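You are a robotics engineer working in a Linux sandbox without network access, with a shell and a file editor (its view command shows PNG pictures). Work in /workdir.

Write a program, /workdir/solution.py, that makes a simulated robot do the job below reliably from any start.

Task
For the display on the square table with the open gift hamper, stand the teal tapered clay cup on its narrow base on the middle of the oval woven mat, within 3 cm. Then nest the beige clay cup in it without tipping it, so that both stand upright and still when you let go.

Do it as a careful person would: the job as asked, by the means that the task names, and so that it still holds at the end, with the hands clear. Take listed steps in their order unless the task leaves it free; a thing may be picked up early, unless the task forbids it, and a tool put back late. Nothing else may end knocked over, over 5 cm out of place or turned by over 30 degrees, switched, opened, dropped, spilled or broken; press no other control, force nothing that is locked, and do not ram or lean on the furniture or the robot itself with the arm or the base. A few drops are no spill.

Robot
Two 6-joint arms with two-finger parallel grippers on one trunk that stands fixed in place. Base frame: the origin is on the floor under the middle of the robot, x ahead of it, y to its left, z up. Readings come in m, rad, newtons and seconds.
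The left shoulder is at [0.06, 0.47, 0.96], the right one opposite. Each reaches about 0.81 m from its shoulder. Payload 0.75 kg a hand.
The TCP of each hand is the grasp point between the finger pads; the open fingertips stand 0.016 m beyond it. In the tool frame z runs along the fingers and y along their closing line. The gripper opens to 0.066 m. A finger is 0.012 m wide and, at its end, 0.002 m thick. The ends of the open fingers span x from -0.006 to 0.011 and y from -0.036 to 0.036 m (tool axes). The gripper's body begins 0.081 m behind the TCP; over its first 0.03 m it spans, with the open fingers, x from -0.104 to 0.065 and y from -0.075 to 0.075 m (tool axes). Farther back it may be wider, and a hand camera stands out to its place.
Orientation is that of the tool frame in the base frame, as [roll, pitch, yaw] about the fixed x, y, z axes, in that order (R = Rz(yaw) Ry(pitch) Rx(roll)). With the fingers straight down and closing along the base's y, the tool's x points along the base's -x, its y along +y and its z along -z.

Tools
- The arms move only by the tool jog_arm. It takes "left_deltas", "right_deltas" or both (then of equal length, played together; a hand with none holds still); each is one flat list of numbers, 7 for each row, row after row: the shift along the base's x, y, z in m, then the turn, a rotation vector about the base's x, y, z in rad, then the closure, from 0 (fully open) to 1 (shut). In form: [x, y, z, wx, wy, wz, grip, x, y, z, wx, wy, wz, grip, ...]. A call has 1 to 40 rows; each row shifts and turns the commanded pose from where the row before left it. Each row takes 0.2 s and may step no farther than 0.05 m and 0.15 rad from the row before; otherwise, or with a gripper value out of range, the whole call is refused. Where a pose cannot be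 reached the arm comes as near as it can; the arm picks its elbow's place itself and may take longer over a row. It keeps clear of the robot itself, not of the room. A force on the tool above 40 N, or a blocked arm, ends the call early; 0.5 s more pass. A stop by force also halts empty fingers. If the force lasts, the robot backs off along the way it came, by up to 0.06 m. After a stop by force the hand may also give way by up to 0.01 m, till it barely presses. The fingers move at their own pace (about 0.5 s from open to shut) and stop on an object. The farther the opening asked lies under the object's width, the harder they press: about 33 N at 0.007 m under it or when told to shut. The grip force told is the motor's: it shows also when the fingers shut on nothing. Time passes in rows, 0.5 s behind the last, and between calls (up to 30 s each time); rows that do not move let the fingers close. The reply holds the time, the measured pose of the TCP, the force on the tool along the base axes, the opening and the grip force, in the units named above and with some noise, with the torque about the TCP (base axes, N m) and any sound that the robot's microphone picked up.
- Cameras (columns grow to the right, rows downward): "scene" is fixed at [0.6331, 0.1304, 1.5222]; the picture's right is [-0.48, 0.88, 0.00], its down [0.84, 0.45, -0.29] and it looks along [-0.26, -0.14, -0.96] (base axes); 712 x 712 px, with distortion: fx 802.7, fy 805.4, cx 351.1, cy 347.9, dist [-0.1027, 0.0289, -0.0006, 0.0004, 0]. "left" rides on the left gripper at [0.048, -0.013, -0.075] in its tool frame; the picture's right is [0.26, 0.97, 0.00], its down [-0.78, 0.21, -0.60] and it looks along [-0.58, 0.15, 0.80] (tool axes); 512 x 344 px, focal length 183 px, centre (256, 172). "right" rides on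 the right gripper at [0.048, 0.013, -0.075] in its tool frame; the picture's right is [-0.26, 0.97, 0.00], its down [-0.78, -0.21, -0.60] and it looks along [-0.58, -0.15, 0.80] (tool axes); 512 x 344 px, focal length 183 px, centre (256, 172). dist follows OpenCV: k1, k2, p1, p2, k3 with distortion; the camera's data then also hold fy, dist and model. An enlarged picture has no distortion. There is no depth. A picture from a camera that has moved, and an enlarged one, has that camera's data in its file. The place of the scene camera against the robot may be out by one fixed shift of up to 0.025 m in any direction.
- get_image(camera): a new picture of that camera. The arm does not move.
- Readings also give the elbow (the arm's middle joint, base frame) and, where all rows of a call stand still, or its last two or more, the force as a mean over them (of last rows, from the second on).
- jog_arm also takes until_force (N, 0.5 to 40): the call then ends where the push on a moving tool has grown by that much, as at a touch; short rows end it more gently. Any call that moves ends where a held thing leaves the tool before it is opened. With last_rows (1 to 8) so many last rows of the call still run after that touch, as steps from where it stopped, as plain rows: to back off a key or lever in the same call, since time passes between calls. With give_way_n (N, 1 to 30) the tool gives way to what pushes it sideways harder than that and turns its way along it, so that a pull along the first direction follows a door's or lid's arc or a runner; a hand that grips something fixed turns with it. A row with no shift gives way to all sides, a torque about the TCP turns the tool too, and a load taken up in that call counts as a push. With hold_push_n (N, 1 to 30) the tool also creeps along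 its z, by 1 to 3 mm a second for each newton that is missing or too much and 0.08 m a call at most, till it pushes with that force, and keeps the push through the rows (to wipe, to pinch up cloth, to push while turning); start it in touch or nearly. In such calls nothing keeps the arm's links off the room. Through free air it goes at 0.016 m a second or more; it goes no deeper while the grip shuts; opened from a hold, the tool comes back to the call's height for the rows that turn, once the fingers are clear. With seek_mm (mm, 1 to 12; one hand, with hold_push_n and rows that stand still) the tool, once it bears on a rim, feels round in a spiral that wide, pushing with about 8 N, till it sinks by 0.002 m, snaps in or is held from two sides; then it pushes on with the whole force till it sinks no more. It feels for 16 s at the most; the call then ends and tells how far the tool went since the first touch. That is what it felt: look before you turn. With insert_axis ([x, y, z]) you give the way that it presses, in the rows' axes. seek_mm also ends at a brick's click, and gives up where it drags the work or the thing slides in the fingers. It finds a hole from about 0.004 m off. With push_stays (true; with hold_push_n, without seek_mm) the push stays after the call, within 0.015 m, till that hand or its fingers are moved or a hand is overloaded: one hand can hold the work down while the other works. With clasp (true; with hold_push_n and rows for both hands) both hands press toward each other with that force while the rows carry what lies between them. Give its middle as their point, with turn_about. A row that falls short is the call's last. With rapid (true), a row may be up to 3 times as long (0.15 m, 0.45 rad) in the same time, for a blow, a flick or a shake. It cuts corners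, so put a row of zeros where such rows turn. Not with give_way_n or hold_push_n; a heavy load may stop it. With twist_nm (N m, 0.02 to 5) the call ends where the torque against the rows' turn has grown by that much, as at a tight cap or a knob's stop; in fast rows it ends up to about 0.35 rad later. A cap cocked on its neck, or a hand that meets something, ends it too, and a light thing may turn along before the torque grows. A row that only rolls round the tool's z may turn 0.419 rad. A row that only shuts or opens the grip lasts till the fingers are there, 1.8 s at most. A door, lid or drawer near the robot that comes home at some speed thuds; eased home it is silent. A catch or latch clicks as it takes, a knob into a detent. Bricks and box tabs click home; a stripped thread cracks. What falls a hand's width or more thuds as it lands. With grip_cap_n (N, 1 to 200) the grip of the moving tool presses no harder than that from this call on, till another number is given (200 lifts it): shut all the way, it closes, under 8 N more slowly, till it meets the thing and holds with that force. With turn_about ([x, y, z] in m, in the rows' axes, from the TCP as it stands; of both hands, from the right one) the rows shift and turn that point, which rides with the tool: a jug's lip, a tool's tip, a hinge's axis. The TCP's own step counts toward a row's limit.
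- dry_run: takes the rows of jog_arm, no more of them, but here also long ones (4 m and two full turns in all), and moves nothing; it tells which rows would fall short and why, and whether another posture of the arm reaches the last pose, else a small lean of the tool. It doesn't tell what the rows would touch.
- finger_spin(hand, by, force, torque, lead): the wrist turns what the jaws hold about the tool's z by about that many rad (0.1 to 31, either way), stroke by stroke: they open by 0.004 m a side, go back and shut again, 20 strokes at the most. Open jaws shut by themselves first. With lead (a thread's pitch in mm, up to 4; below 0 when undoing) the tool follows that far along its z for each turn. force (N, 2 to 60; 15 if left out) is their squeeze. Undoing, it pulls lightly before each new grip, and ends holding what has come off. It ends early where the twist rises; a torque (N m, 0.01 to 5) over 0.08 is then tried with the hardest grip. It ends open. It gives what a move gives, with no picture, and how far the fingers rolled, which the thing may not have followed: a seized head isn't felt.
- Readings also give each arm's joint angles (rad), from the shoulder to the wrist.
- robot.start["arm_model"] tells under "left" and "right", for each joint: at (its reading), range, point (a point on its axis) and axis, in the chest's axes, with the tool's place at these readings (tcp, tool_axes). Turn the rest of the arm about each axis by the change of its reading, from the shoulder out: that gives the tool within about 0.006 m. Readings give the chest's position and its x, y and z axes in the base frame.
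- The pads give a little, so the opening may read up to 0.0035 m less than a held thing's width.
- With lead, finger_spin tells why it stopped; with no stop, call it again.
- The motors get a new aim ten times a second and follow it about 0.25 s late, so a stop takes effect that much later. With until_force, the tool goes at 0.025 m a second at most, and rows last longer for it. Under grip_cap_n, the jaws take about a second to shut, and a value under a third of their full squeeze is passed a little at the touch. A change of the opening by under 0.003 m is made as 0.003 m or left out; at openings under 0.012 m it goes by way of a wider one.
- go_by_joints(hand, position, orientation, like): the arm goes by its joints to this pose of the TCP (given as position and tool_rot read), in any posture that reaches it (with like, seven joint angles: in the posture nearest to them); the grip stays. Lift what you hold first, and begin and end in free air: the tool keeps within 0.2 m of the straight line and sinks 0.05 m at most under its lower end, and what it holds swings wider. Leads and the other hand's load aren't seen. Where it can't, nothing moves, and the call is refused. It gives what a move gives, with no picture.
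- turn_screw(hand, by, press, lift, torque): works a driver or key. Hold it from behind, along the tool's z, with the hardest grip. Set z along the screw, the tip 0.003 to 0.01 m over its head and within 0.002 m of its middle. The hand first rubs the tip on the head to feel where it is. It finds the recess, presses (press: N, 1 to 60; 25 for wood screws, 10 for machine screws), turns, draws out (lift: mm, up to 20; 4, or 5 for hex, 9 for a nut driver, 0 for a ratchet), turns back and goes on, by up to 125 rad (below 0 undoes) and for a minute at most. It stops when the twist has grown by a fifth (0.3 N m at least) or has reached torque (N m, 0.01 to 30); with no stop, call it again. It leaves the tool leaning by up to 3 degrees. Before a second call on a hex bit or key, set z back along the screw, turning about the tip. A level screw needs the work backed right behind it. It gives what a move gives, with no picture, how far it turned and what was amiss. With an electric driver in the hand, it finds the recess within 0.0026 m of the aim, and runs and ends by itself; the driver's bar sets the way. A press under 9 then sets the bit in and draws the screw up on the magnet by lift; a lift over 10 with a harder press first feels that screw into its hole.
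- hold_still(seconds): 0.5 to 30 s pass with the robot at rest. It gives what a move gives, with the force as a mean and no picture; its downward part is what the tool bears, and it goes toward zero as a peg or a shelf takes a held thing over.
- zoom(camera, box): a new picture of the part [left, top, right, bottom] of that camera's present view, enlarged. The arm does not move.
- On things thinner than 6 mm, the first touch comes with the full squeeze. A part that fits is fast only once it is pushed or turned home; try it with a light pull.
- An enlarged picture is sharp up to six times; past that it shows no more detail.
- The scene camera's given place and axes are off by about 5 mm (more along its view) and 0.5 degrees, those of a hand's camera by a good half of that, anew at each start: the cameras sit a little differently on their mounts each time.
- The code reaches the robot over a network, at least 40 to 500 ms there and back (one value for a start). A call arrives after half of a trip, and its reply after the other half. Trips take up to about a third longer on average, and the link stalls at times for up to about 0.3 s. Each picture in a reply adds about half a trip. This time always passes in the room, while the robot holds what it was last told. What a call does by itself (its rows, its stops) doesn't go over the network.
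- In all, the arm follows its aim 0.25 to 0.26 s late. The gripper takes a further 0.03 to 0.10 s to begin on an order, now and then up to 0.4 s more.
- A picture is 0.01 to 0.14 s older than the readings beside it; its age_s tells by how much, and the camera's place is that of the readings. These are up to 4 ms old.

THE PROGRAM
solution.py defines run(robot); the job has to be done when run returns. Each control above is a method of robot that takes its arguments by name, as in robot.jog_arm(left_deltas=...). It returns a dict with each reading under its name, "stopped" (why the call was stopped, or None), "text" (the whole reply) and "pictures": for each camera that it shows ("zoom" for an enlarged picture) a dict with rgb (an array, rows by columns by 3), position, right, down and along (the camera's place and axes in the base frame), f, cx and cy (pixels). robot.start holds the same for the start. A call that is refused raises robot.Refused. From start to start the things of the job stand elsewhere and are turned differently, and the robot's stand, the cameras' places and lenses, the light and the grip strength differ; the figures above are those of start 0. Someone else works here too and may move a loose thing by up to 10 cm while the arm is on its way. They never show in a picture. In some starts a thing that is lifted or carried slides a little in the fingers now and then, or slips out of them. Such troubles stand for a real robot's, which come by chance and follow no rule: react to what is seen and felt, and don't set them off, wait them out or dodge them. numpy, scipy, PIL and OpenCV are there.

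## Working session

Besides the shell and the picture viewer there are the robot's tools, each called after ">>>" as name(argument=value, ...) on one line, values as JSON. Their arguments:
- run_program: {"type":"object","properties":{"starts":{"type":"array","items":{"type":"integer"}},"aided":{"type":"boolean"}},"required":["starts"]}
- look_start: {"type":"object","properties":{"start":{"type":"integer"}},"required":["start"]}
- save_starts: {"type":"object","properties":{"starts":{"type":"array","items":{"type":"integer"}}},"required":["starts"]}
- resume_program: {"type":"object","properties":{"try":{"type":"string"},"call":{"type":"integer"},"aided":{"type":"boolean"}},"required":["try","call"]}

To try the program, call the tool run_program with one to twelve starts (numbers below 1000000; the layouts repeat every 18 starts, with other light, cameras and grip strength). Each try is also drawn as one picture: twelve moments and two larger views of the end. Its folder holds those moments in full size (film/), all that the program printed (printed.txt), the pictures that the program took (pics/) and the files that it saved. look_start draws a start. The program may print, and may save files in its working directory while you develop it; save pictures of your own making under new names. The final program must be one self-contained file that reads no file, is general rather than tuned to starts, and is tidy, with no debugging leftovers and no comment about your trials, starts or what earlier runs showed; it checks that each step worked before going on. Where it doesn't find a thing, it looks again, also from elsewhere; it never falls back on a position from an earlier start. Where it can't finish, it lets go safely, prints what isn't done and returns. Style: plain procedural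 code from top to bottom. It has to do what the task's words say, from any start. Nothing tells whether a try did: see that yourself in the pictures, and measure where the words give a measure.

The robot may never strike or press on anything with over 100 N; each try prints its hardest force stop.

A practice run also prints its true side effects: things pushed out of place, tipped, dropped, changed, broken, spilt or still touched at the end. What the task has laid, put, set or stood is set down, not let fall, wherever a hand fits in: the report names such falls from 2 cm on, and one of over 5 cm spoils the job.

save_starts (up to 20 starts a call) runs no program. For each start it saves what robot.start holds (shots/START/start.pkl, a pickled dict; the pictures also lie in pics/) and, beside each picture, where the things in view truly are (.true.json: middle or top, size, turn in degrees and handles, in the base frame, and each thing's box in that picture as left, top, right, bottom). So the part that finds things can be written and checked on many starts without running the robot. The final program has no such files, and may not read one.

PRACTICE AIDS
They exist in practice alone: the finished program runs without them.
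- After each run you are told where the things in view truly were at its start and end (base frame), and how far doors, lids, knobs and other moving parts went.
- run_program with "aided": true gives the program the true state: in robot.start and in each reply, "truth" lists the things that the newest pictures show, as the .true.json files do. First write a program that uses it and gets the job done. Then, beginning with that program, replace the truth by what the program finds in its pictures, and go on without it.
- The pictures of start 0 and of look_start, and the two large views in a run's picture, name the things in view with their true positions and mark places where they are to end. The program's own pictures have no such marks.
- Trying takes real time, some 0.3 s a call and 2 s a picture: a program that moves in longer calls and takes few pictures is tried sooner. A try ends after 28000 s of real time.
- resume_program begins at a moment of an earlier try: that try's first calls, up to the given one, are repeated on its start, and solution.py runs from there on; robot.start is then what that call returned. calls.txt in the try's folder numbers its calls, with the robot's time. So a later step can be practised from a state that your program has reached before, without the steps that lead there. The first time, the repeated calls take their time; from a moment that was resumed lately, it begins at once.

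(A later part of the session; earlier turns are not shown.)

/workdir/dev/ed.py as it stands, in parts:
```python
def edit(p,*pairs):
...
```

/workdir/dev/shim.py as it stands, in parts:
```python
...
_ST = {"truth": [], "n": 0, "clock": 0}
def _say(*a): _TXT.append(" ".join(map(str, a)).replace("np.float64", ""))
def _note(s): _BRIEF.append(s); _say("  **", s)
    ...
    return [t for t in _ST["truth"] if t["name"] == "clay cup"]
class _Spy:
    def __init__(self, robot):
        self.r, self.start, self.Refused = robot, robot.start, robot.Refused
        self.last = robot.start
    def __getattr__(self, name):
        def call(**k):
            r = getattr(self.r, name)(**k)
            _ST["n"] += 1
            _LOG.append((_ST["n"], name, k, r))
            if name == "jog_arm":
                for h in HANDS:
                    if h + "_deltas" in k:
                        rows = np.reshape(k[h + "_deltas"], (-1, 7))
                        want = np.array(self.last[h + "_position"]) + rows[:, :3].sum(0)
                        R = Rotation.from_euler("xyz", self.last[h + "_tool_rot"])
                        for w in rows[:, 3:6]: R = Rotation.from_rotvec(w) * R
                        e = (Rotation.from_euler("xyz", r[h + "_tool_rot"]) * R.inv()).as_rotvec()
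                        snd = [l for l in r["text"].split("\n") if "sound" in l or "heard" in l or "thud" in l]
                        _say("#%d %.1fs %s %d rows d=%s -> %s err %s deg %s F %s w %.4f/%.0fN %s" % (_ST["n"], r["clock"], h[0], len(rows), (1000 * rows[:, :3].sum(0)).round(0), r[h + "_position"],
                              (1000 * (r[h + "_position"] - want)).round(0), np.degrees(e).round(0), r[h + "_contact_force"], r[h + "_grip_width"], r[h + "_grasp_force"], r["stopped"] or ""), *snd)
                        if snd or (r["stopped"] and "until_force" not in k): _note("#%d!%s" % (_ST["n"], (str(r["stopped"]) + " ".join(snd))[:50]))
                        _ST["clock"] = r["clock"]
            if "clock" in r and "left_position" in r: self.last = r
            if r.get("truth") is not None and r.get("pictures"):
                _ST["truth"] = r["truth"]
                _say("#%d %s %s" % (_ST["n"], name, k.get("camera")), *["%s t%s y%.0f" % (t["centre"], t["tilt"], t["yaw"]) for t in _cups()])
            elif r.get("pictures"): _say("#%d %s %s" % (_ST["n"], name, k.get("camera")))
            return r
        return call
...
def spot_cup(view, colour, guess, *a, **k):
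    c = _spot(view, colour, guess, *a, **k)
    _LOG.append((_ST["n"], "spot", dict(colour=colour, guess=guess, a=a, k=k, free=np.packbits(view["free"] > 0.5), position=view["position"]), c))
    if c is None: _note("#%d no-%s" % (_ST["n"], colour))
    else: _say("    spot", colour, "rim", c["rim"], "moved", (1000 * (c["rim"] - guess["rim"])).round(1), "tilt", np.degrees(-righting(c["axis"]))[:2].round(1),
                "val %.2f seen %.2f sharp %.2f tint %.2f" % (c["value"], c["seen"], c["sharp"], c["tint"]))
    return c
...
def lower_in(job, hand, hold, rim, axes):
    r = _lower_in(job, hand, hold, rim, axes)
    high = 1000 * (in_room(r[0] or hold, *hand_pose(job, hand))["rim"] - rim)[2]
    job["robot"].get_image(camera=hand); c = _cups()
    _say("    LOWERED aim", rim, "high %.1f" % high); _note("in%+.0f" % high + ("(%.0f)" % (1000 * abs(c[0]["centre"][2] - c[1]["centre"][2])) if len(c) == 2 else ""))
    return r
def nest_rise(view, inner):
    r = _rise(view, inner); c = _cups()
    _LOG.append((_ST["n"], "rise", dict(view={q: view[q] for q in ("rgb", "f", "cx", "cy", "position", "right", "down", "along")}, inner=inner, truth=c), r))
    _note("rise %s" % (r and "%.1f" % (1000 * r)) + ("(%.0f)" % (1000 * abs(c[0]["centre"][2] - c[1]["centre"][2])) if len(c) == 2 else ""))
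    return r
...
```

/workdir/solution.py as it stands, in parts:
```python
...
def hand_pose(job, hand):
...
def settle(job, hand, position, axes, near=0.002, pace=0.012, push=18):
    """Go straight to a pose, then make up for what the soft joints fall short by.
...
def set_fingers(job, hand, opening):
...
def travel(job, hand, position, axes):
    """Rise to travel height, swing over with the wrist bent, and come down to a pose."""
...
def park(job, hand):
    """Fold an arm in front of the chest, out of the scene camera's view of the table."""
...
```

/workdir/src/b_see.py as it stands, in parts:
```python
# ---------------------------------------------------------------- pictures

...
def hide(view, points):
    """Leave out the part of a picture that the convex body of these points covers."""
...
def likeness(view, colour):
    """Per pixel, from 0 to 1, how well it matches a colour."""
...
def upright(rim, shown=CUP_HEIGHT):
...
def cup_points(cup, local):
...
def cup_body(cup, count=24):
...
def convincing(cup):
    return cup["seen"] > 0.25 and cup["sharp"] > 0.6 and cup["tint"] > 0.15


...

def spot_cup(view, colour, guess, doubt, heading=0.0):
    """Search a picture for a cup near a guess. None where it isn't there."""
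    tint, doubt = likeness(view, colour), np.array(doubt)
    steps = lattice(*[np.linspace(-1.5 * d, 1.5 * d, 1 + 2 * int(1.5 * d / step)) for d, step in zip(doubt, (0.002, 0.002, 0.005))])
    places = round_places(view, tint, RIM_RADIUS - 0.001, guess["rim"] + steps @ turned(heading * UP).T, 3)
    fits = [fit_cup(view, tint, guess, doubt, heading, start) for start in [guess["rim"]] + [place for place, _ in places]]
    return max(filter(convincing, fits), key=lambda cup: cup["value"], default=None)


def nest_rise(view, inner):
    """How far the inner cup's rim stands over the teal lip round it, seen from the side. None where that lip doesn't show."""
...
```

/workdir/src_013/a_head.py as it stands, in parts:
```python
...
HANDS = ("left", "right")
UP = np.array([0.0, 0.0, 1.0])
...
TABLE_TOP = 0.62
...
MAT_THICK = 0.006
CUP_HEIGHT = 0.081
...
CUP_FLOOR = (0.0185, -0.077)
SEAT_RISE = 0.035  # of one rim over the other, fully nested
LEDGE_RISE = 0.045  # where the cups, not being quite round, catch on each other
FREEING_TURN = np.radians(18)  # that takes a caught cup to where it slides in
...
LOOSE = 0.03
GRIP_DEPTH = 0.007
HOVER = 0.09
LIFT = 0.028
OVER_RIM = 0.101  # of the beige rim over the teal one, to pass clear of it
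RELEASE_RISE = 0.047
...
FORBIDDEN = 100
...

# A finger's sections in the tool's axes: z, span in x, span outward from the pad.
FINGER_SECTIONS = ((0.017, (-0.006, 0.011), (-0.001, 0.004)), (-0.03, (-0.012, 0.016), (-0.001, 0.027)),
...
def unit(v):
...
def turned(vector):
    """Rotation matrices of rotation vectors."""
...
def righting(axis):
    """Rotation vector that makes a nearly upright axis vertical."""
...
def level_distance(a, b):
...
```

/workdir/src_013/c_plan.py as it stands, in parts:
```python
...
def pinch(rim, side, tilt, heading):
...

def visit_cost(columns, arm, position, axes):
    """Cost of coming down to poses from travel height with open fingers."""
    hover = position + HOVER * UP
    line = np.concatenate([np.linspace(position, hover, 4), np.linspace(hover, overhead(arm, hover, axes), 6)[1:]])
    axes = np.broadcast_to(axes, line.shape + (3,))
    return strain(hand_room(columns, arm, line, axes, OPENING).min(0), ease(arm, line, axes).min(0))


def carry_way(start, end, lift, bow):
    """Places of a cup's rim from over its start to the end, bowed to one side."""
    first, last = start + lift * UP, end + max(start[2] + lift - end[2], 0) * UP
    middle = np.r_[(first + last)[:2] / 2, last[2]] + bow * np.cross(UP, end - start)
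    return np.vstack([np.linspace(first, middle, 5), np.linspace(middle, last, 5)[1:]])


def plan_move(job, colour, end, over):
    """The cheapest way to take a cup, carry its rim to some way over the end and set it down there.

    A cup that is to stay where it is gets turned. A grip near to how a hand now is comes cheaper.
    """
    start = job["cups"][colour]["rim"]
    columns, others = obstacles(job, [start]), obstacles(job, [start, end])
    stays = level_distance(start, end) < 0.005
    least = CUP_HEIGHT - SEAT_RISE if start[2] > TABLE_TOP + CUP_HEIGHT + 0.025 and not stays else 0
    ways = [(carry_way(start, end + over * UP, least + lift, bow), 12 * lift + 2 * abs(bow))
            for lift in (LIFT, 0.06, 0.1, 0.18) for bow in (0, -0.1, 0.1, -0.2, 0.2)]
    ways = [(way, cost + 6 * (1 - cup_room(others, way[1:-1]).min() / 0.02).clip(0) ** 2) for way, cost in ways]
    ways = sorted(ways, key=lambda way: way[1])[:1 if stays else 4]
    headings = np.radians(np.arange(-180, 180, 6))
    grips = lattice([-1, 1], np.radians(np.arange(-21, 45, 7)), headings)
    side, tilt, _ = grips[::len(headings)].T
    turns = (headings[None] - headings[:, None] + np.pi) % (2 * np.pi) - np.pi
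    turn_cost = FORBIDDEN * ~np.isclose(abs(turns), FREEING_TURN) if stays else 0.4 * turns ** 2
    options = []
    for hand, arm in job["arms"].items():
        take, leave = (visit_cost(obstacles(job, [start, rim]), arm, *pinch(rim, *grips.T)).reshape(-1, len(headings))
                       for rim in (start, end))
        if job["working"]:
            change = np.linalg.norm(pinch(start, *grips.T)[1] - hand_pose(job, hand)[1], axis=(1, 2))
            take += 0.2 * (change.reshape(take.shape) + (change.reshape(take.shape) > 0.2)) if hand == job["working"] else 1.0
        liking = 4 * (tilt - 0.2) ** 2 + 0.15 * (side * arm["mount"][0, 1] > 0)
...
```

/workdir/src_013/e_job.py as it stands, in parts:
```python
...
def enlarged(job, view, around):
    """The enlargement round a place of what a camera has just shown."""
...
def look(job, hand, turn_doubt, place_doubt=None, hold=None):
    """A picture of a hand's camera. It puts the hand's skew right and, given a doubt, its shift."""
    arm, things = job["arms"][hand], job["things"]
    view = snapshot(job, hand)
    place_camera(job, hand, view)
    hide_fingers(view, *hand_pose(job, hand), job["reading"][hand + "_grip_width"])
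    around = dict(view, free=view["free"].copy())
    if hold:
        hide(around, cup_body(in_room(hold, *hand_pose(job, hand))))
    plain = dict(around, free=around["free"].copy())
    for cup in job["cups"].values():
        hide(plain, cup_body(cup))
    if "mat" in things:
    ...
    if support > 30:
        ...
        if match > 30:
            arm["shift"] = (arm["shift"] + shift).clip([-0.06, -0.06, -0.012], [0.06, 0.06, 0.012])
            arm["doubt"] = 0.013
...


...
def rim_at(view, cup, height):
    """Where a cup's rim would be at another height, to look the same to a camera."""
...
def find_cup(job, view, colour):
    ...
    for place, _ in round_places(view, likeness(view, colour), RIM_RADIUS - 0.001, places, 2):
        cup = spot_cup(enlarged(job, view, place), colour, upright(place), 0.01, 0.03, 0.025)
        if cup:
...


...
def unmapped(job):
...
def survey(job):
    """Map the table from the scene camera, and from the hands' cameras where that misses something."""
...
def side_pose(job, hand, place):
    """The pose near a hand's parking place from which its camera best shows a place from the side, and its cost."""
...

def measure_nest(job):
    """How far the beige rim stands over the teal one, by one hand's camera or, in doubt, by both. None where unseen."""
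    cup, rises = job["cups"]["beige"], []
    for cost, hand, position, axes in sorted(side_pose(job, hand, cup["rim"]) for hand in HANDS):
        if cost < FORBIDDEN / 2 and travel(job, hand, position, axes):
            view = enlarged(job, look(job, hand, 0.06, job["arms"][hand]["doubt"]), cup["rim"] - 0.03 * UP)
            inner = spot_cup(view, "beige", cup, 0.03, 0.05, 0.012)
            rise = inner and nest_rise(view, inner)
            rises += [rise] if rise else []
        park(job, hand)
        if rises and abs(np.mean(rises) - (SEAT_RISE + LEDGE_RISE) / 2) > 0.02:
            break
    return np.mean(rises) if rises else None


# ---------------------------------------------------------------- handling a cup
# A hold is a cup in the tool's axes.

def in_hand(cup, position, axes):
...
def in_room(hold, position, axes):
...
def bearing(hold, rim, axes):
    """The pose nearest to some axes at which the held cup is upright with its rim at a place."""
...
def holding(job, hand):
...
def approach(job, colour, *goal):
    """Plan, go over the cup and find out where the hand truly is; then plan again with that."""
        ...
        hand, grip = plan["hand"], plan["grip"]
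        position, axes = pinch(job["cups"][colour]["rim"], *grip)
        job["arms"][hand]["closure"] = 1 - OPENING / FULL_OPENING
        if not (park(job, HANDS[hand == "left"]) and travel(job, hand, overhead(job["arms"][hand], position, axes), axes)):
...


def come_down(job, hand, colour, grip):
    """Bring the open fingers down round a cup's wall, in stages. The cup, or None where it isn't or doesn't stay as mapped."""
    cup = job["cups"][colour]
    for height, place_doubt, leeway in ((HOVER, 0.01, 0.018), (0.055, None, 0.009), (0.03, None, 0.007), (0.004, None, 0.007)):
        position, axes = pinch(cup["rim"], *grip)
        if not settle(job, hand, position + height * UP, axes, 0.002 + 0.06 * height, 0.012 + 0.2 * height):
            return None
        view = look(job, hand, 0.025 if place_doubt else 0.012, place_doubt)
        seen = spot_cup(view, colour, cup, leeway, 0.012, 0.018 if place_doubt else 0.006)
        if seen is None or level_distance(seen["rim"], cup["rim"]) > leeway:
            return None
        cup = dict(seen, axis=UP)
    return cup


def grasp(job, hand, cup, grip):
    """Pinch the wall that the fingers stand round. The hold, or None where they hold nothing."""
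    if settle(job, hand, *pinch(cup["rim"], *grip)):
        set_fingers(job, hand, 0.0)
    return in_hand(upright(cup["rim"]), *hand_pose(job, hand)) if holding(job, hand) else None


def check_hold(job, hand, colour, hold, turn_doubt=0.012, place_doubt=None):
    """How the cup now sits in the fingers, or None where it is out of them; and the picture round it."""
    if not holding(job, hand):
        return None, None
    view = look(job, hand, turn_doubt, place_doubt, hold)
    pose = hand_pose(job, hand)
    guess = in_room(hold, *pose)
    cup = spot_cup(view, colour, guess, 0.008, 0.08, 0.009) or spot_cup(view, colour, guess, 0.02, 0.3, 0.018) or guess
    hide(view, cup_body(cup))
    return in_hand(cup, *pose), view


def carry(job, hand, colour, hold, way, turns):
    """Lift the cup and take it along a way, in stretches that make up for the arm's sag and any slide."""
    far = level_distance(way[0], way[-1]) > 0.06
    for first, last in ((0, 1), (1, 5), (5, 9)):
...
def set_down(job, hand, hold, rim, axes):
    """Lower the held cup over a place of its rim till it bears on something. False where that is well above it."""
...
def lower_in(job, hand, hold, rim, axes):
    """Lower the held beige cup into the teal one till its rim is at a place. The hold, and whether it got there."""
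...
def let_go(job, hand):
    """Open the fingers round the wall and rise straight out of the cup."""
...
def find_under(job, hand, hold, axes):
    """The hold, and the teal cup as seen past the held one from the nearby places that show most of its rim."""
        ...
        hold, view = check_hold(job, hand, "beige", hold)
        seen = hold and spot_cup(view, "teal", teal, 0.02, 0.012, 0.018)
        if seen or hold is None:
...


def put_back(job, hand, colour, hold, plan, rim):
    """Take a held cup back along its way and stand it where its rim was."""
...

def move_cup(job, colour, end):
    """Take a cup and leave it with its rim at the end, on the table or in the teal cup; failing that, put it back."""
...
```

```bash
cd /workdir && python - <<'E'
import sys; sys.path.insert(0,'dev')
from ed import edit
edit('src/a_head.py',
('GRIP_DEPTH = 0.007\n','GRIP_DEPTH = 0.012\nTIP_ROOM = 0.028  # of wall under the grasp point that the fingertips need\n'),
('OVER_RIM = 0.101 ','OVER_RIM = 0.106 '),
('''SEAT_RISE = 0.035  # of one rim over the other, fully nested
LEDGE_RISE = 0.045  #''','''SEAT_RISE = 0.035  # of one rim over the other, fully nested
LEDGE_RISE = 0.044  #'''),
('''# A finger's sections''','''# How far a cup may be from a guess: along x, y and z in m, in tilt about x and y in rad.
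DOUBTS = {
    "mapping": (0.015, 0.015, 0.035, 0.04, 0.04),
    "standing": (0.015, 0.015, 0.009, 0.015, 0.015),
    "under": (0.009, 0.009, 0.004, 0.012, 0.012),
    "nested": (0.02, 0.02, 0.012, 0.1, 0.1),
    "held": (0.004, 0.002, 0.008, 0.035, 0.06),  # y is the closing line
    "slid": (0.01, 0.005, 0.014, 0.1, 0.25),
}

# A finger's sections'''))
edit('src/b_see.py',
('cup["sharp"] > 0.6','cup["sharp"] > 0.7'),
('tint, doubt = likeness(view, colour), np.array(doubt)','tint, doubt = likeness(view, colour), np.array(DOUBTS[state])'),
('def spot_cup(view, colour, guess, doubt, heading=0.0):','def spot_cup(view, colour, guess, state, heading=0.0):'))
edit('src/c_plan.py',
('''def visit_cost(''','''def pinch_on(cup, grip):
    """The pose of a grip on a cup as it leans, shallower where little of its wall shows."""
    position, axes = pinch(max(GRIP_DEPTH + TIP_ROOM - cup["shown"], 0) * UP, *grip)
    return cup_points(cup, position), turned(-righting(cup["axis"])) @ axes


def visit_cost('''),
('def plan_move(job, colour, end, over):','def plan_move(job, colour, end, over, turn):'),
('    A cup that is to stay where it is gets turned. A grip near to how a hand now is comes cheaper.',
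 '    Given a turn, the cup stays where it is and is turned by that much, either way.\n    A grip near to how a hand now is comes cheaper.'),
('stays = level_distance(start, end) < 0.005','stays = turn is not None'),
('np.isclose(abs(turns), FREEING_TURN) if','np.isclose(abs(turns), turn) if'))
edit('src/e_job.py',
('upright(place), 0.01, 0.03, 0.025)','upright(place), "mapping")'),
('[-0.06, -0.06, -0.012], [0.06, 0.06, 0.012]','[-0.06, -0.06, -0.016], [0.06, 0.06, 0.016]'),
(('def measure_nest','# ------------'),'''def measure_nest(job):
    """How far the beige rim stands over the teal one and how the cup leans, by one hand's camera or, in doubt, by both."""
    cup, rises, axes = job["cups"]["beige"], [], []
    for cost, hand, *pose in sorted(side_pose(job, hand, cup["rim"]) for hand in HANDS):
        if cost < FORBIDDEN / 2 and travel(job, hand, *pose):
            view = enlarged(job, look(job, hand, 0.06, job["arms"][hand]["doubt"]), cup["rim"] - 0.03 * UP)
            inner = spot_cup(view, "beige", cup, "nested")
            rise = inner and nest_rise(view, inner)
            if rise:
                rises.append(rise)
                axes.append(inner["axis"])
        park(job, hand)
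        if rises and abs(np.mean(rises) - (SEAT_RISE + LEDGE_RISE) / 2) > 0.0025:
            break
    return (np.mean(rises), unit(np.mean(axes, 0))) if rises else (None, None)


'''),
('''        position, axes = pinch(job["cups"][colour]["rim"], *grip)
        job["arms"]''','''        position, axes = pinch_on(job["cups"][colour], grip)
        job["arms"]'''),
(('def come_down','def carry'),'''def come_down(job, hand, colour, grip):
    """Bring the open fingers down round a cup's wall, in stages. The cup, or None where it isn't or doesn't stay as mapped."""
    cup = mapped = job["cups"][colour]
    for height, place_doubt, leeway in ((HOVER, 0.01, 0.018), (0.058, None, 0.009), (0.034, None, 0.007), (0.005, None, 0.007)):
        position, axes = pinch_on(cup, grip)
        if not settle(job, hand, position + height * UP, axes, 0.002 + 0.06 * height, 0.012 + 0.2 * height):
            return None
        view = look(job, hand, 0.025 if place_doubt else 0.012, place_doubt)
        seen = spot_cup(view, colour, cup, "standing")
        if seen is None or level_distance(rim_at(view, seen, cup["rim"][2]), cup["rim"]) > leeway:
            return None
        cup = dict(cup, rim=seen["rim"])
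    lower = (mapped["rim"] - cup["rim"]) * UP
    job["arms"][hand]["shift"] = job["arms"][hand]["shift"] + lower
    return dict(cup, rim=cup["rim"] + lower)


def grasp(job, hand, cup, grip):
    """Pinch the wall that the fingers stand round. The hold, or None where they hold nothing."""
    if settle(job, hand, *pinch_on(cup, grip)):
        set_fingers(job, hand, 0.0)
    return in_hand(dict(cup, shown=CUP_HEIGHT), *hand_pose(job, hand)) if holding(job, hand) else None


def check_hold(job, hand, colour, hold, turn_doubt=0.012, place_doubt=None):
    """How the cup now sits in the fingers, or None where it is out of them; and the picture round it."""
    if not holding(job, hand):
        return None, None
    view = look(job, hand, turn_doubt, place_doubt, hold)
    position, axes = hand_pose(job, hand)
    guess, heading = in_room(hold, position, axes), np.arctan2(-axes[0, 1], axes[1, 1])
    cup = spot_cup(view, colour, guess, "held", heading) or spot_cup(view, colour, guess, "slid", heading) or guess
    hide(view, cup_body(cup))
    return in_hand(cup, position, axes), view


'''),
('spot_cup(view, "teal", teal, 0.02, 0.012, 0.018)','spot_cup(view, "teal", teal, "under")'),
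(('def move_cup','def run'),'''def move_cup(job, colour, end, turn=None):
    """Take a cup and leave it with its rim at the end, on the table or in the teal cup; failing that, put it back.

    Given a turn, a nested cup is lifted, made upright, turned by that much and lowered again.
    """
    start = job["cups"][colour]["rim"]
    nesting = colour == "beige" and level_distance(end, job["cups"]["teal"]["rim"]) < 0.02
    entering = nesting and turn is None
    plan = approach(job, colour, end, OVER_RIM - RELEASE_RISE if entering else LIFT, turn)
    if plan is None:
        return
    hand, axes = plan["hand"], plan["axes"][-1]
    cup = come_down(job, hand, colour, plan["grip"])
    hold, arrived = cup and grasp(job, hand, cup, plan["grip"]), False
    if hold:
        del job["cups"][colour]
        plan["way"], end = (rims + (cup["rim"] - start) * (1 - level_distance(rims, start)[..., None] / 0.08).clip(0)
                            for rims in (plan["way"], end))
        hold, arrived = carry(job, hand, colour, hold, plan["way"], plan["axes"])
    if arrived and entering:
        hold, teal = find_under(job, hand, hold, axes)
        arrived = teal and settle(job, hand, *bearing(hold, teal["rim"] + OVER_RIM * UP, axes), 0.003)
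        end = teal and teal["rim"] + RELEASE_RISE * UP
    if arrived and nesting:
        hold, arrived = lower_in(job, hand, hold, end, axes)
    elif arrived:
        arrived = set_down(job, hand, hold, end, axes)
    if hold and not arrived and turn is None:
        put_back(job, hand, colour, hold, plan, cup["rim"])
    let_go(job, hand)


# ---------------------------------------------------------------- the job

def work(job):
    """Look at the table and do the next thing that it lacks, till it is right. Tells what isn't done."""
    lacking, aside, misses, leeway = None, None, 0, np.radians(4.5)
    for _ in range(16):
        survey(job)
        if unmapped(job):
            lacking, misses = "not found: " + ", ".join(unmapped(job)), misses + 1
            if misses > 2:
                break
            continue
        teal, beige = job["cups"]["teal"]["rim"], job["cups"]["beige"]["rim"]
        middle = np.r_[job["things"]["mat"][:2], TABLE_TOP + MAT_THICK + CUP_HEIGHT]
        nested = level_distance(teal, beige) < 0.01
        aside = beige if aside is None else aside
        if level_distance(teal, middle) > (0.023 if nested else 0.014):
            lacking = "the teal cup is not on the middle of the mat"
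            if nested or level_distance(beige, middle) < 0.09:
                move_cup(job, "beige", aside)
            else:
                move_cup(job, "teal", middle)
        elif not nested:
            lacking = "the beige cup is not nested in the teal one"
            move_cup(job, "beige", teal + RELEASE_RISE * UP)
        else:
            rise, axis = measure_nest(job)
            if rise is None:
                return "the cups are nested, but it could not be seen how deep"
            seated = rise < (SEAT_RISE + LEDGE_RISE) / 2
            if seated and axis[2] > np.cos(leeway):
                return None
            lacking = "the beige cup is in the teal one, but " + ("leans" if seated else "not fully seated")
            leeway += np.radians(1.5) * seated
            job["cups"]["beige"] = dict(upright(teal + rise * UP, SEAT_RISE), axis=axis)
            move_cup(job, "beige", teal + SEAT_RISE * UP + (UP - axis) * CUP_HEIGHT / 2, 0.0 if seated else FREEING_TURN)
    return lacking


'''))
edit('dev/shim.py',
('''    if c is None: _note("#%d no-%s" % (_ST["n"], colour))''','''    if c is None: _note("#%d no-%s-%s" % (_ST["n"], colour, a[0]))
    elif a[0] in ("held", "slid") and abs(c["rim"] - guess["rim"])[2] > 0.006: _note("#%d slide%+.0f" % (_ST["n"], 1000 * (c["rim"] - guess["rim"])[2]))
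    if c is None: pass'''),
('''_say("    spot", colour, "rim"''','''_say("    spot", colour, a[0], "rim"'''),
('''    _note("rise %s" % (r and "%.1f" % (1000 * r)) + ("(%.0f)" % (1000 * abs(c[0]["centre"][2] - c[1]["centre"][2])) if len(c) == 2 else ""))''',
 '''    _note("rise %s/%.1f°" % (r and "%.1f" % (1000 * r), np.degrees(np.arccos(inner["axis"][2]))) + _rel(c))'''),
('''_note("in%+.0f" % high + ("(%.0f)" % (1000 * abs(c[0]["centre"][2] - c[1]["centre"][2])) if len(c) == 2 else ""))''','''_note("in%+.0f" % high + _rel(c))'''),
('''class _Spy:''','''def _rel(c):
    if len(c) != 2: return ""
    t, b = sorted(c, key=lambda t: t["centre"][2])
    return "(%.0f t%d,%d y%d)" % (1000 * (b["centre"][2] - t["centre"][2]), t["tilt"], b["tilt"], (b["yaw"] - t["yaw"] + 18) % 36 - 18)
class _Spy:'''))
E
bash dev/build.sh dev/shim.py && python -m py_compile solution.py && echo ok
```

```text
ok
```

>>> run_program(starts=[2,7,12,13,14,15,16,17], aided=true)

```text
start 2: the program ran to its end; ended at 507 s after 389 calls; force stops 0; side effects: none; picture: runs/014_start2/film.png
truly, at the start (base frame, m): clay cup middle [0.573, 0.22, 0.661], turned -135.0 degrees; oval woven mat middle [0.429, 0.05, 0.623], turned -135.0 degrees; clay cup middle [0.458, -0.145, 0.661], turned -142.0 degrees; agarbatti stick middle [0.38, -0.037, 0.712], turned -135.0 degrees; snack jar middle [0.631, 0.141, 0.717], turned -170.0 degrees; incense holder middle [0.373, -0.044, 0.641], turned -135.0 degrees; snack jar middle [0.617, 0.064, 0.718], turned -162.0 degrees; incense box middle [0.538, -0.19, 0.737], turned -143.0 degrees; snack jar middle [0.696, 0.106, 0.736], turned -178.0 degrees; incense box middle [0.686, 0.039, 0.756], turned -115.0 degrees;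 snack jar middle [0.601, -0.062, 0.726], turned -146.0 degrees
truly, at the end (base frame, m): clay cup middle [0.433, 0.048, 0.667], turned -123.0 degrees; oval woven mat middle [0.43, 0.05, 0.623], turned -135.0 degrees; clay cup middle [0.433, 0.048, 0.703], turned -50.0 degrees; agarbatti stick middle [0.381, -0.038, 0.712], turned -135.0 degrees; incense holder middle [0.374, -0.045, 0.641], turned -135.0 degrees
Done: the cups stand nested on the middle of the mat.
S teal:l14 #28 no-teal-held d+4 S beige:r35 #66 slide-10 in-1(48 t0,1 y-11) #90 no-teal-mapping #91 no-teal-mapping S rise 42.0/0.5°(44 t0,0 y-10) beige:l14 in+7(44 t2,2 y11) #139 no-teal-mapping #140 no-teal-mapping S rise 42.5/3.0°(44 t0,4 y11) beige:l14 in+8(41 t5,2 y-7) #189 no-teal-mapping #190 no-teal-mapping S rise None/5.2°(42 t0,7 y-7) rise 41.0/6.9°(42 t0,7 y-7) beige:l14 #218 slide-6 in+9(44 t1,3 y-15) #236 no-teal-mapping #237 no-teal-mapping S rise 43.5/2.7°(45 t0,4 y-15) beige:l14 in+5(41 t6,4 y5) #287 no-teal-mapping #288 no-teal-mapping S rise 34.5/4.5°(37 t0,5 y0) beige:l14 in+2(38 t7,2 y0) #334 no-teal-mapping #335 no-teal-mapping S rise 35.5/7.0°(38 t0,8 y0) beige:l14 in+2(36 t2,2 y0) #383 no-teal-mapping #384 no-teal-mapping S rise 34.5/3.3°(36 t0,4 y1) | 507s 389 calls cpu 104

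start 7: the program ran to its end; ended at 231 s after 154 calls; force stops 0; side effects: none; picture: runs/014_start7/film.png
truly, at the start (base frame, m): clay cup middle [0.573, 0.219, 0.661], turned -135.0 degrees; oval woven mat middle [0.428, 0.049, 0.623], turned -135.0 degrees; clay cup middle [0.473, -0.135, 0.661], turned 128.0 degrees; agarbatti stick middle [0.379, -0.038, 0.712], turned -135.0 degrees; incense box middle [0.537, -0.191, 0.737], turned -143.0 degrees; snack jar middle [0.6, -0.063, 0.726], turned -146.0 degrees; incense holder middle [0.373, -0.045, 0.641], turned -135.0 degrees; spice jar middle [0.656, -0.017, 0.725], turned -154.0 degrees; snack jar middle [0.616, 0.063, 0.718], turned -162.0 degrees; incense box middle [0.685, 0.038, 0.756], turned -115.0 degrees; snack jar middle [0.631, 0.14, 0.717], turned -170.0 degrees; hamper insert middle [0.643, 0.027, 0.654], turned -102.0 degrees; hamper lid middle [0.758, 0.002, 0.763], turned -102.0 degrees; hamper box middle [0.669, 0.021, 0.672], turned -102.0 degrees; snack jar middle [0.695, 0.106, 0.736], turned -178.0 degrees; display table middle [0.58, -0.017, 0.31], turned -135.0 degrees
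truly, at the end (base frame, m): clay cup middle [0.436, 0.051, 0.667], turned -147.0 degrees; oval woven mat middle [0.428, 0.049, 0.623], turned -135.0 degrees; clay cup middle [0.436, 0.051, 0.702], turned 141.0 degrees; agarbatti stick middle [0.379, -0.038, 0.712], turned -135.0 degrees
Done: the cups stand nested on the middle of the mat.
S teal:l21 lost S teal:l14 d+2 S beige:r-14 in-1(44 t1,2 y-10) #102 no-teal-mapping #103 no-teal-mapping S rise 42.0/1.6°(44 t0,1 y-10) beige:l14 in+4(41 t1,3 y5) #148 no-teal-mapping #149 no-teal-mapping S rise 34.0/0.7°(35 t0,1 y0) | 231s 154 calls cpu 48

start 12: the program ran to its end; ended at 343 s after 235 calls; force stops 0; side effects: none; picture: runs/014_start12/film.png
truly, at the start (base frame, m): clay cup middle [0.571, 0.192, 0.661], turned -135.0 degrees; oval woven mat middle [0.427, 0.023, 0.623], turned -135.0 degrees; clay cup middle [0.453, -0.169, 0.661], turned -130.0 degrees; agarbatti stick middle [0.378, -0.065, 0.712], turned -135.0 degrees; incense box middle [0.536, -0.218, 0.737], turned -143.0 degrees; snack jar middle [0.598, -0.09, 0.726], turned -146.0 degrees; incense holder middle [0.371, -0.071, 0.641], turned -135.0 degrees; spice jar middle [0.654, -0.044, 0.725], turned -154.0 degrees; snack jar middle [0.615, 0.036, 0.718], turned -162.0 degrees; incense box middle [0.683, 0.012, 0.756], turned -115.0 degrees; snack jar middle [0.629, 0.113, 0.717], turned -170.0 degrees; hamper lid middle [0.756, -0.024, 0.763], turned -102.0 degrees; hamper insert middle [0.641, 0.0, 0.654], turned -102.0 degrees; snack jar middle [0.694, 0.079, 0.736], turned -178.0 degrees; hamper box middle [0.668, -0.006, 0.672], turned -102.0 degrees
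truly, at the end (base frame, m): clay cup middle [0.442, 0.021, 0.667], turned -123.0 degrees; oval woven mat middle [0.427, 0.022, 0.623], turned -135.0 degrees; clay cup middle [0.442, 0.021, 0.704], turned -87.0 degrees; agarbatti stick middle [0.378, -0.065, 0.712], turned -135.0 degrees; incense holder middle [0.371, -0.072, 0.641], turned -135.0 degrees
Done: the cups stand nested on the middle of the mat.
S teal:l21 #25 no-teal-held #28 no-teal-held #28 slide-23 d+3 S beige:r-7 #61 no-beige-held in-2(46 t0,1 y8) #88 no-teal-mapping #89 no-teal-mapping S rise None/1.8°(43 t0,1 y7) rise 41.5/0.9°(43 t0,1 y7) beige:l21 in+10(45 t0,2 y13) #136 no-teal-mapping #137 no-teal-mapping S rise None/2.4°(45 t0,3 y13) rise 44.0/3.1°(45 t0,3 y13) beige:l21 in+1(36 t4,3 y0) #183 no-teal-mapping #184 no-teal-mapping S rise 34.5/4.6°(37 t0,6 y0) beige:l21 in+3(36 t4,2 y0) #230 no-teal-mapping #231 no-teal-mapping S rise 35.0/4.5°(37 t0,4 y0) | 343s 235 calls cpu 66

start 13: the program ran to its end; ended at 521 s after 342 calls; force stops 0; side effects: chai cup tipped; picture: runs/014_start13/film.png
truly, at the start (base frame, m): clay cup middle [0.579, 0.226, 0.661], turned -135.0 degrees; oval woven mat middle [0.435, 0.056, 0.623], turned -135.0 degrees; clay cup middle [0.45, -0.146, 0.661], turned 124.0 degrees; agarbatti stick middle [0.385, -0.032, 0.712], turned -135.0 degrees; incense box middle [0.544, -0.185, 0.737], turned -143.0 degrees; snack jar middle [0.606, -0.057, 0.726], turned -146.0 degrees; incense holder middle [0.379, -0.038, 0.641], turned -135.0 degrees; snack jar middle [0.637, 0.146, 0.717], turned -170.0 degrees; spice jar middle [0.662, -0.011, 0.725], turned -154.0 degrees; snack jar middle [0.623, 0.069, 0.718], turned -162.0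 degrees; incense box middle [0.691, 0.045, 0.756], turned -115.0 degrees; snack jar middle [0.701, 0.112, 0.736], turned -178.0 degrees; hamper insert middle [0.649, 0.033, 0.654], turned -102.0 degrees; hamper lid middle [0.764, 0.009, 0.763], turned -102.0 degrees; hamper box middle [0.675, 0.028, 0.672], turned -102.0 degrees; display table middle [0.586, -0.011, 0.31], turned -135.0 degrees
truly, at the end (base frame, m): clay cup middle [0.447, 0.147, 0.658], turned -156.0 degrees; oval woven mat middle [0.435, 0.056, 0.623], turned -135.0 degrees; clay cup middle [0.459, -0.136, 0.661], turned 140.0 degrees; agarbatti stick middle [0.386, -0.032, 0.712], turned -135.0 degrees; incense holder middle [0.379, -0.038, 0.641], turned -135.0 degrees
Not done: not found: teal
S teal:l14 d+2 S beige:r28 in-3(44 t1,1 y-14) #91 no-teal-mapping #92 no-teal-mapping S rise 43.5/1.6°(45 t0,1 y-14) beige:l14 in+10(44 t2,2 y13) #135 no-teal-mapping #136 no-teal-mapping S rise 43.5/2.9°(45 t0,4 y13) beige:l14 in+10(44 t5,2 y-16) #178 no-teal-mapping #179 no-teal-mapping S rise None/5.5°(45 t0,7 y-16) rise 43.5/6.7°(45 t0,7 y-16) beige:l14 #222 no-teal-mapping #223 no-teal-mapping S beige:r35 lost #244 no-teal-mapping #245 no-teal-mapping S beige:r35 d+9 #279 no-teal-mapping #280 no-teal-mapping #283 no-teal-mapping #284 no-teal-mapping #287 no-teal-mapping #288 no-teal-mapping #292 no-teal-mapping #293 no-teal-mapping #296 no-teal-mapping #297 no-teal-mapping S #301 no-teal-mapping #302 no-teal-mapping #305 no-teal-mapping #306 no-teal-mapping #309 no-teal-mapping #310 no-teal-mapping #314 no-teal-mapping #315 no-teal-mapping #318 no-teal-mapping #319 no-teal-mapping S #323 no-teal-mapping #324 no-teal-mapping #327 no-teal-mapping #328 no-teal-mapping #331 no-teal-mapping #332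 no-teal-mapping #336 no-teal-mapping #337 no-teal-mapping #340 no-teal-mapping #341 no-teal-mapping S | 521s 342 calls cpu 112

start 14: the program ran to its end; ended at 170 s after 106 calls; force stops 0; side effects: none; picture: runs/014_start14/film.png
truly, at the start (base frame, m): clay cup middle [0.576, 0.223, 0.661], turned 54.0 degrees; oval woven mat middle [0.426, 0.024, 0.623], turned -135.0 degrees; clay cup middle [0.462, -0.148, 0.661], turned -45.0 degrees; agarbatti stick middle [0.376, -0.064, 0.712], turned -135.0 degrees; incense box middle [0.535, -0.216, 0.737], turned -143.0 degrees; snack jar middle [0.628, 0.114, 0.717], turned -170.0 degrees; incense holder middle [0.37, -0.07, 0.641], turned -135.0 degrees; snack jar middle [0.597, -0.089, 0.726], turned -146.0 degrees; snack jar middle [0.614, 0.038, 0.718], turned -162.0 degrees; snack jar middle [0.692, 0.08, 0.736], turned -178.0 degrees; spice jar middle [0.653, -0.042, 0.725], turned -154.0 degrees; incense box middle [0.682, 0.013, 0.756], turned -115.0 degrees; hamper insert middle [0.64, 0.001, 0.654], turned -102.0 degrees
truly, at the end (base frame, m): clay cup middle [0.428, 0.018, 0.667], turned 34.0 degrees; oval woven mat middle [0.426, 0.024, 0.623], turned -135.0 degrees; clay cup middle [0.428, 0.018, 0.701], turned -2.0 degrees; agarbatti stick middle [0.376, -0.064, 0.712], turned -135.0 degrees
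Done: the cups stand nested on the middle of the mat.
S teal:l21 d+0 S beige:r21 lost S beige:r21 in+0(49 t0,1 y3) #100 no-teal-mapping #101 no-teal-mapping S rise 33.0/0.9°(34 t0,0 y0) | 170s 106 calls cpu 37

start 15: the program ran to its end; ended at 202 s after 141 calls; force stops 0; side effects: none; picture: runs/014_start15/film.png
truly, at the start (base frame, m): clay cup middle [0.555, 0.197, 0.661], turned 34.0 degrees; oval woven mat middle [0.431, 0.019, 0.623], turned -135.0 degrees; clay cup middle [0.461, -0.17, 0.661], turned 94.0 degrees; agarbatti stick middle [0.381, -0.069, 0.712], turned -135.0 degrees; incense box middle [0.54, -0.221, 0.737], turned -143.0 degrees; snack jar middle [0.602, -0.094, 0.726], turned -146.0 degrees; incense holder middle [0.375, -0.075, 0.641], turned -135.0 degrees; spice jar middle [0.658, -0.047, 0.725], turned -154.0 degrees; snack jar middle [0.619, 0.033, 0.718], turned -162.0 degrees; incense box middle [0.687, 0.008, 0.756], turned -115.0 degrees; snack jar middle [0.633, 0.109, 0.717], turned -170.0 degrees; hamper insert middle [0.645, -0.003, 0.654], turned -102.0 degrees; hamper lid middle [0.76, -0.028, 0.763], turned -102.0 degrees; hamper box middle [0.671, -0.009, 0.672], turned -102.0 degrees; snack jar middle [0.697, 0.075, 0.736], turned -178.0 degrees
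truly, at the end (base frame, m): clay cup middle [0.433, 0.016, 0.667], turned 23.0 degrees; oval woven mat middle [0.431, 0.019, 0.623], turned -135.0 degrees; clay cup middle [0.433, 0.016, 0.701], turned 131.0 degrees; agarbatti stick middle [0.381, -0.069, 0.712], turned -135.0 degrees; incense holder middle [0.375, -0.075, 0.641], turned -135.0 degrees
Done: the cups stand nested on the middle of the mat.
S teal:l14 #29 no-teal-held #29 slide-23 #30!stopped in row 8 (left hand): the held thing left  S teal:l21 d+1 S beige:r-7 lost S beige:r21 in+2(50 t0,1 y12) #136 no-teal-mapping #137 no-teal-mapping S rise 33.5/0.1°(34 t0,1 y0) | 202s 141 calls cpu 45

start 16: the program ran to its end; ended at 194 s after 146 calls; force stops 0; side effects: none; picture: runs/014_start16/film.png
truly, at the start (base frame, m): clay cup middle [0.621, 0.197, 0.661], turned -135.0 degrees; oval woven mat middle [0.477, 0.027, 0.623], turned -135.0 degrees; clay cup middle [0.491, -0.177, 0.661], turned -49.0 degrees; agarbatti stick middle [0.427, -0.061, 0.712], turned -135.0 degrees; incense holder middle [0.421, -0.067, 0.641], turned -135.0 degrees; incense box middle [0.585, -0.214, 0.737], turned -143.0 degrees; snack jar middle [0.648, -0.086, 0.726], turned -146.0 degrees; snack jar middle [0.679, 0.117, 0.717], turned -170.0 degrees; snack jar middle [0.665, 0.04, 0.718], turned -162.0 degrees; spice jar middle [0.704, -0.04, 0.725], turned -154.0 degrees
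truly, at the end (base frame, m): clay cup middle [0.478, 0.025, 0.667], turned -158.0 degrees; oval woven mat middle [0.477, 0.027, 0.623], turned -135.0 degrees; clay cup middle [0.479, 0.025, 0.704], turned -121.0 degrees; agarbatti stick middle [0.427, -0.061, 0.712], turned -135.0 degrees
Done: the cups stand nested on the middle of the mat.
S teal:l28 d+2 S beige:r35 #60 slide-9 in+4(44 t4,3 y-18) #92 no-teal-mapping #93 no-teal-mapping S rise 44.5/5.4°(45 t0,6 y-17) beige:l14 in+6(37 t3,2 y0) #140 no-teal-mapping #141 no-teal-mapping S rise 35.5/4.1°(37 t0,5 y1) | 194s 146 calls cpu 41

start 17: the program ran to its end; ended at 451 s after 290 calls; force stops 0; side effects: none; picture: runs/014_start17/film.png
truly, at the start (base frame, m): clay cup middle [0.625, 0.205, 0.661], turned 30.0 degrees; oval woven mat middle [0.496, 0.024, 0.623], turned -135.0 degrees; clay cup middle [0.528, -0.16, 0.661], turned 33.0 degrees; agarbatti stick middle [0.447, -0.064, 0.712], turned -135.0 degrees; incense box middle [0.605, -0.216, 0.737], turned -143.0 degrees; incense holder middle [0.441, -0.07, 0.641], turned -135.0 degrees; snack jar middle [0.668, -0.089, 0.726], turned -146.0 degrees; snack jar middle [0.684, 0.038, 0.718], turned -162.0 degrees; spice jar middle [0.724, -0.042, 0.725], turned -154.0 degrees; snack jar middle [0.699, 0.114, 0.717], turned -170.0 degrees; incense box middle [0.753, 0.013, 0.756], turned -115.0 degrees; hamper insert middle [0.71, 0.002, 0.654], turned -102.0 degrees; hamper box middle [0.737, -0.004, 0.672], turned -102.0 degrees; snack jar middle [0.763, 0.08, 0.736], turned -178.0 degrees
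truly, at the end (base frame, m): clay cup middle [0.501, 0.024, 0.667], turned 4.0 degrees; oval woven mat middle [0.496, 0.024, 0.623], turned -135.0 degrees; clay cup middle [0.508, -0.102, 0.664], turned 30.0 degrees; agarbatti stick middle [0.447, -0.064, 0.712], turned -135.0 degrees; incense holder middle [0.441, -0.07, 0.641], turned -135.0 degrees; incense box middle [0.605, -0.216, 0.737], turned -143.0 degrees; snack jar middle [0.668, -0.089, 0.726], turned -146.0 degrees; spice jar middle [0.724, -0.042, 0.725], turned -154.0 degrees; snack jar middle [0.684, 0.038, 0.718], turned -162.0 degrees; hamper insert middle [0.71, 0.002, 0.654], turned -102.0 degrees; incense box middle [0.753, 0.013, 0.756], turned -115.0 degrees; hamper box middle [0.737, -0.004, 0.672], turned -102.0 degrees; display table middle [0.648, -0.042, 0.31], turned -135.0 degrees; snack jar middle [0.699, 0.114, 0.717], turned -170.0 degrees; snack jar middle [0.763, 0.08, 0.736], turned -178.0 degrees; hamper lid middle [0.826, -0.023, 0.763], turned -102.0 degrees
Not done: the beige cup is not nested in the teal one
S teal:l28 d+1 S beige:r35 #58!stopped in row 7 (right hand): the held thing left S #74 no-beige-standing beige:r35 lost S #89 no-beige-standing beige:r35 lost S beige:r35 lost S #128 no-beige-standing beige:r35 lost S #143 no-beige-standing beige:r35 lost S #159 no-beige-standing beige:r35 lost S #175 no-beige-standing beige:r35 lost S beige:r35 lost S #206 no-beige-standing beige:r35 lost S #222 no-beige-standing beige:r35 lost S #237 no-beige-standing beige:r35 lost S beige:r35 lost S beige:r35 lost S beige:r35 lost | 451s 290 calls cpu 123
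```

View /workdir/runs/014_start17/film.png

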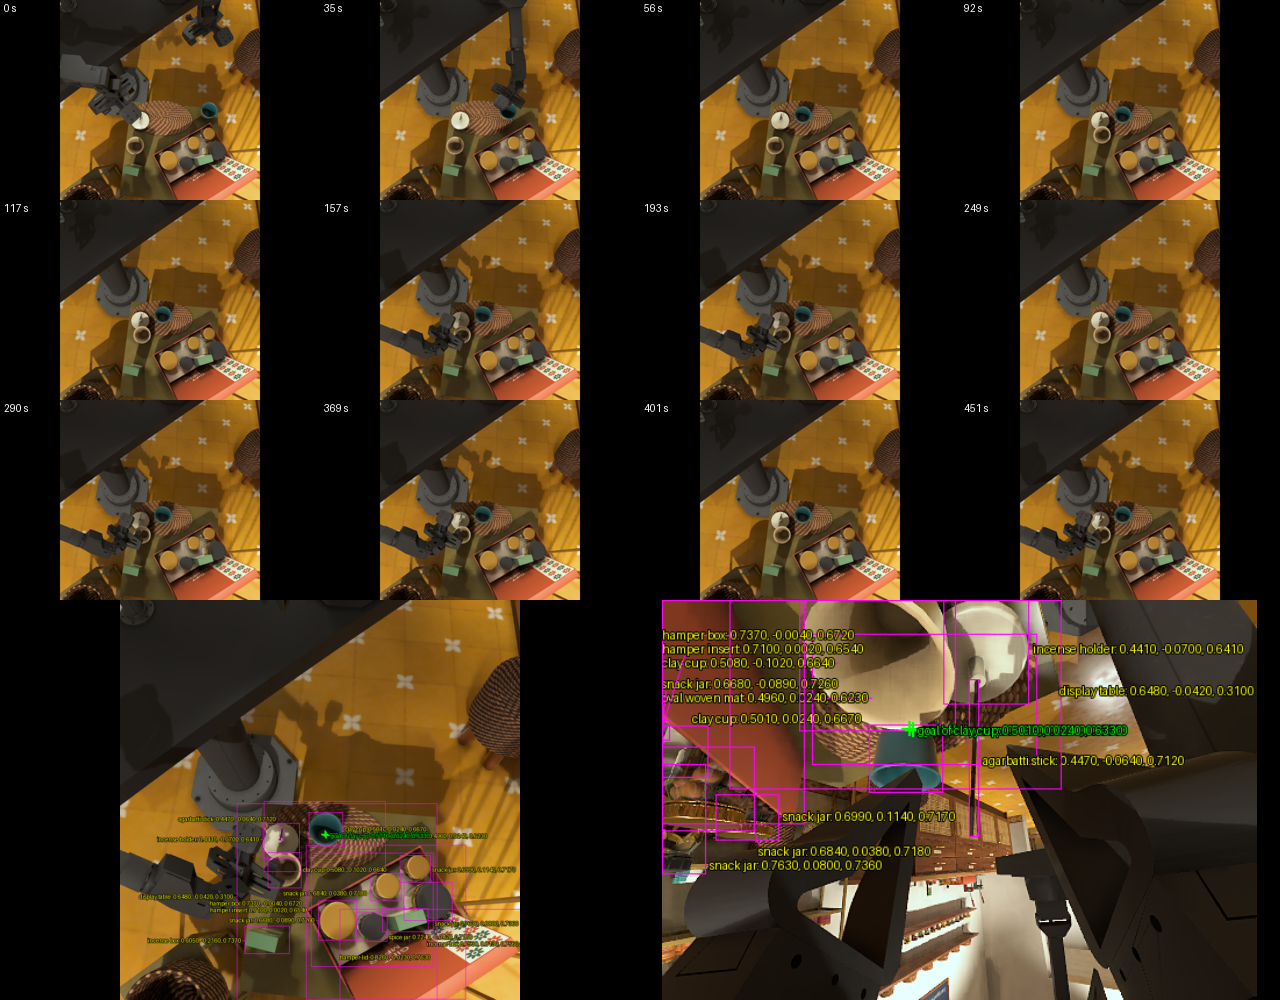

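```bash
cd /workdir && awk '/^#5[0-9] /,/^#7[0-5] /' runs/014_start17/log.txt | head -50 | cut -c1-230
```

```text
#50 get_image right [0.501, 0.024, 0.667] t0 y4 [0.528, -0.16, 0.661] t0 y33
    look turn [-0.1  0.4 -0.1] (178) => skew [ 0.4 -0.1  1.8] shift [8. 7. 1.]
    spot beige standing rim [ 0.5316 -0.1546  0.7028] moved [-0.3 -0.1 -0.7] tilt [-1.   0.9] val 0.84 seen 0.84 sharp 1.03 tint 0.66
#51 74.6s r 3 rows d=[  0.   0. -29.] -> [0.4903, -0.1526, 0.6956] err [-0.  2.  1.] deg [ 0. -0.  0.] F [-9.7, -6.3, 9.4] w 0.0439/0N 
#52 get_image right [0.501, 0.024, 0.667] t0 y4 [0.528, -0.16, 0.661] t0 y33
    look turn [ 0.3 -0.4 -0. ] (179) => skew [ 0.6 -0.4  1.8] shift [8. 7. 1.]
    spot beige standing rim [ 0.5315 -0.1548  0.7015] moved [-0.1 -0.1 -1.4] tilt [-0.9  0.7] val 0.70 seen 0.67 sharp 0.95 tint 0.75
  ** beige:r35
#53 76.1s r 1 rows d=[ 0. -2. -7.] -> [0.4896, -0.1532, 0.6884] err [-1.  1.  0.] deg [ 0. -0.  0.] F [-10.9, -4.6, 8.8] w 0.0439/0N 
#54 77.3s r 2 rows d=[0. 0. 0.] -> [0.4908, -0.1539, 0.688] err [ 1. -1. -0.] deg [-0. -0. -0.] F [-7.3, -4.9, 8.2] w 0.0061/20N 
#55 78.3s r 2 rows d=[ 0.  0. 28.] -> [0.4847, -0.1575, 0.6936] err [ -6.  -4. -22.] deg [-1.  1. -0.] F [11.2, 7.2, -14.9] w 0.0059/20N 
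#56 79.3s r 2 rows d=[ 6.  4. 22.] -> [0.4906, -0.1537, 0.7148] err [-0.  0. -1.] deg [-0.  0.  0.] F [10.3, 6.6, -14.0] w 0.0059/20N 
#57 get_image right [0.501, 0.024, 0.667] t0 y4 [0.525, -0.16, 0.69] t4 y32
    look turn [ 0.1 -0.2 -0. ] (155) => skew [ 0.6 -0.6  1.8] shift [8. 7. 1.]
    spot beige held rim [ 0.5294 -0.1542  0.7269] moved [-2.   0.4 -0.7] tilt [-0.4 -1.4] val 0.49 seen 0.34 sharp 0.96 tint 0.78
#58 82.4s r 8 rows d=[ 28. 105.  87.] -> [0.5157, -0.0773, 0.7783] err [ -3. -29. -23.] deg [-1. -0.  3.] F [0.4, -1.0, 0.3] w 0.0000/16N stopped in row 7 (right hand): the held thing left the tool; the commanded pose is now the m
  ** #58!stopped in row 7 (right hand): the held thing left
#59 83.6s r 2 rows d=[0. 0. 0.] -> [0.5154, -0.0771, 0.7785] err [-0.  0.  0.] deg [0. 0. 0.] F [-5.0, -1.8, 0.9] w 0.0301/0N 
#60 85.0s r 4 rows d=[ 0. -0. 50.] -> [0.5126, -0.0809, 0.8084] err [ -3.  -4. -20.] deg [-1.  2. -0.] F [-0.1, -0.3, -9.6] w 0.0301/0N 
#61 86.0s r 2 rows d=[ 3.  4. 20.] -> [0.5159, -0.0768, 0.8274] err [ 0.  1. -1.] deg [-0.  0.  0.] F [1.3, 0.3, -9.6] w 0.0301/0N 
#62 87.2s r 2 rows d=[0. 0. 0.] -> [0.5164, -0.077, 0.8283] err [ 0. -0.  1.] deg [-0. -0.  0.] F [5.1, 1.6, -7.3] w 0.0439/0N 
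#63 92.0s r 21 rows d=[-380. -107.  153.] -> [0.1447, -0.1785, 1.0029] err [ 8.  5. 22.] deg [ 1. -2.  1.] F [0.8, 2.1, -8.1] w 0.0439/0N 
#64 get_image scene [0.501, 0.024, 0.667] t0 y4 [0.508, -0.102, 0.664] t10 y30
#65 zoom scene [0.501, 0.024, 0.667] t0 y4 [0.508, -0.102, 0.664] t10 y30
    spot beige mapping rim [ 0.5195 -0.0999  0.7309] moved [ 0.1  0.4 14.9] tilt [-0.5  0.7] val 0.70 seen 1.00 sharp 1.29 tint 0.90
#66 zoom scene [0.501, 0.024, 0.667] t0 y4 [0.508, -0.102, 0.664] t10 y30
    spot teal mapping rim [0.5085 0.0308 0.7237] moved [ 1.1 -0.9  7.7] tilt [-0.3 -0.8] val 0.84 seen 1.00 sharp 1.12 tint 0.81
  ** S
    survey {'hamper': [0.746, 0.005, -1.78], 'carton': [0.611, -0.21, 0.642], 'holder': [0.447, -0.059, 0.0], 'mat': [0.504, 0.034, 0.774]} {'beige': [0.515, -0.1, 0.701], 'teal': [0.506, 0.034, 0.707]} {'hamper': (-1.779961588825
    plan beige ('cost 7.26', 'right', (-1.0), array([ 35., 114.]), 'turn -72', [[0.515, -0.1, 0.729], [0.537, -0.031, 0.813], [0.506, 0.034, 0.813]])
#67 100.5s r 18 rows d=[332.  58. -17.] -> [0.4733, -0.1197, 0.9937] err [-3.  1.  8.] deg [ 1.  1. -0.] F [-20.1, -10.2, -4.0] w 0.0439/0N 
#68 get_image right [0.501, 0.024, 0.667] t0 y4 [0.508, -0.102, 0.664] t10 y30
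    look turn [0.  0.1 0.1] (194) place [-1.  0.  1.] (90) => skew [ 0.6 -0.5  1.9] shift [7. 7. 2.]
    plan beige ('cost 7.33', 'right', (-1.0), array([ 35., 114.]), 'turn -72', [[0.515, -0.1, 0.729], [0.537, -0.031, 0.813], [0.506, 0.034, 0.813]])
#69 104.0s r 8 rows d=[   4.   -1. -216.] -> [0.4775, -0.1207, 0.7787] err [0. 0. 1.] deg [ 0. -0.  0.] F [-0.7, -1.8, 5.8] w 0.0439/0N 
#70 get_image right [0.501, 0.024, 0.667] t0 y4 [0.508, -0.102, 0.664] t10 y30
```

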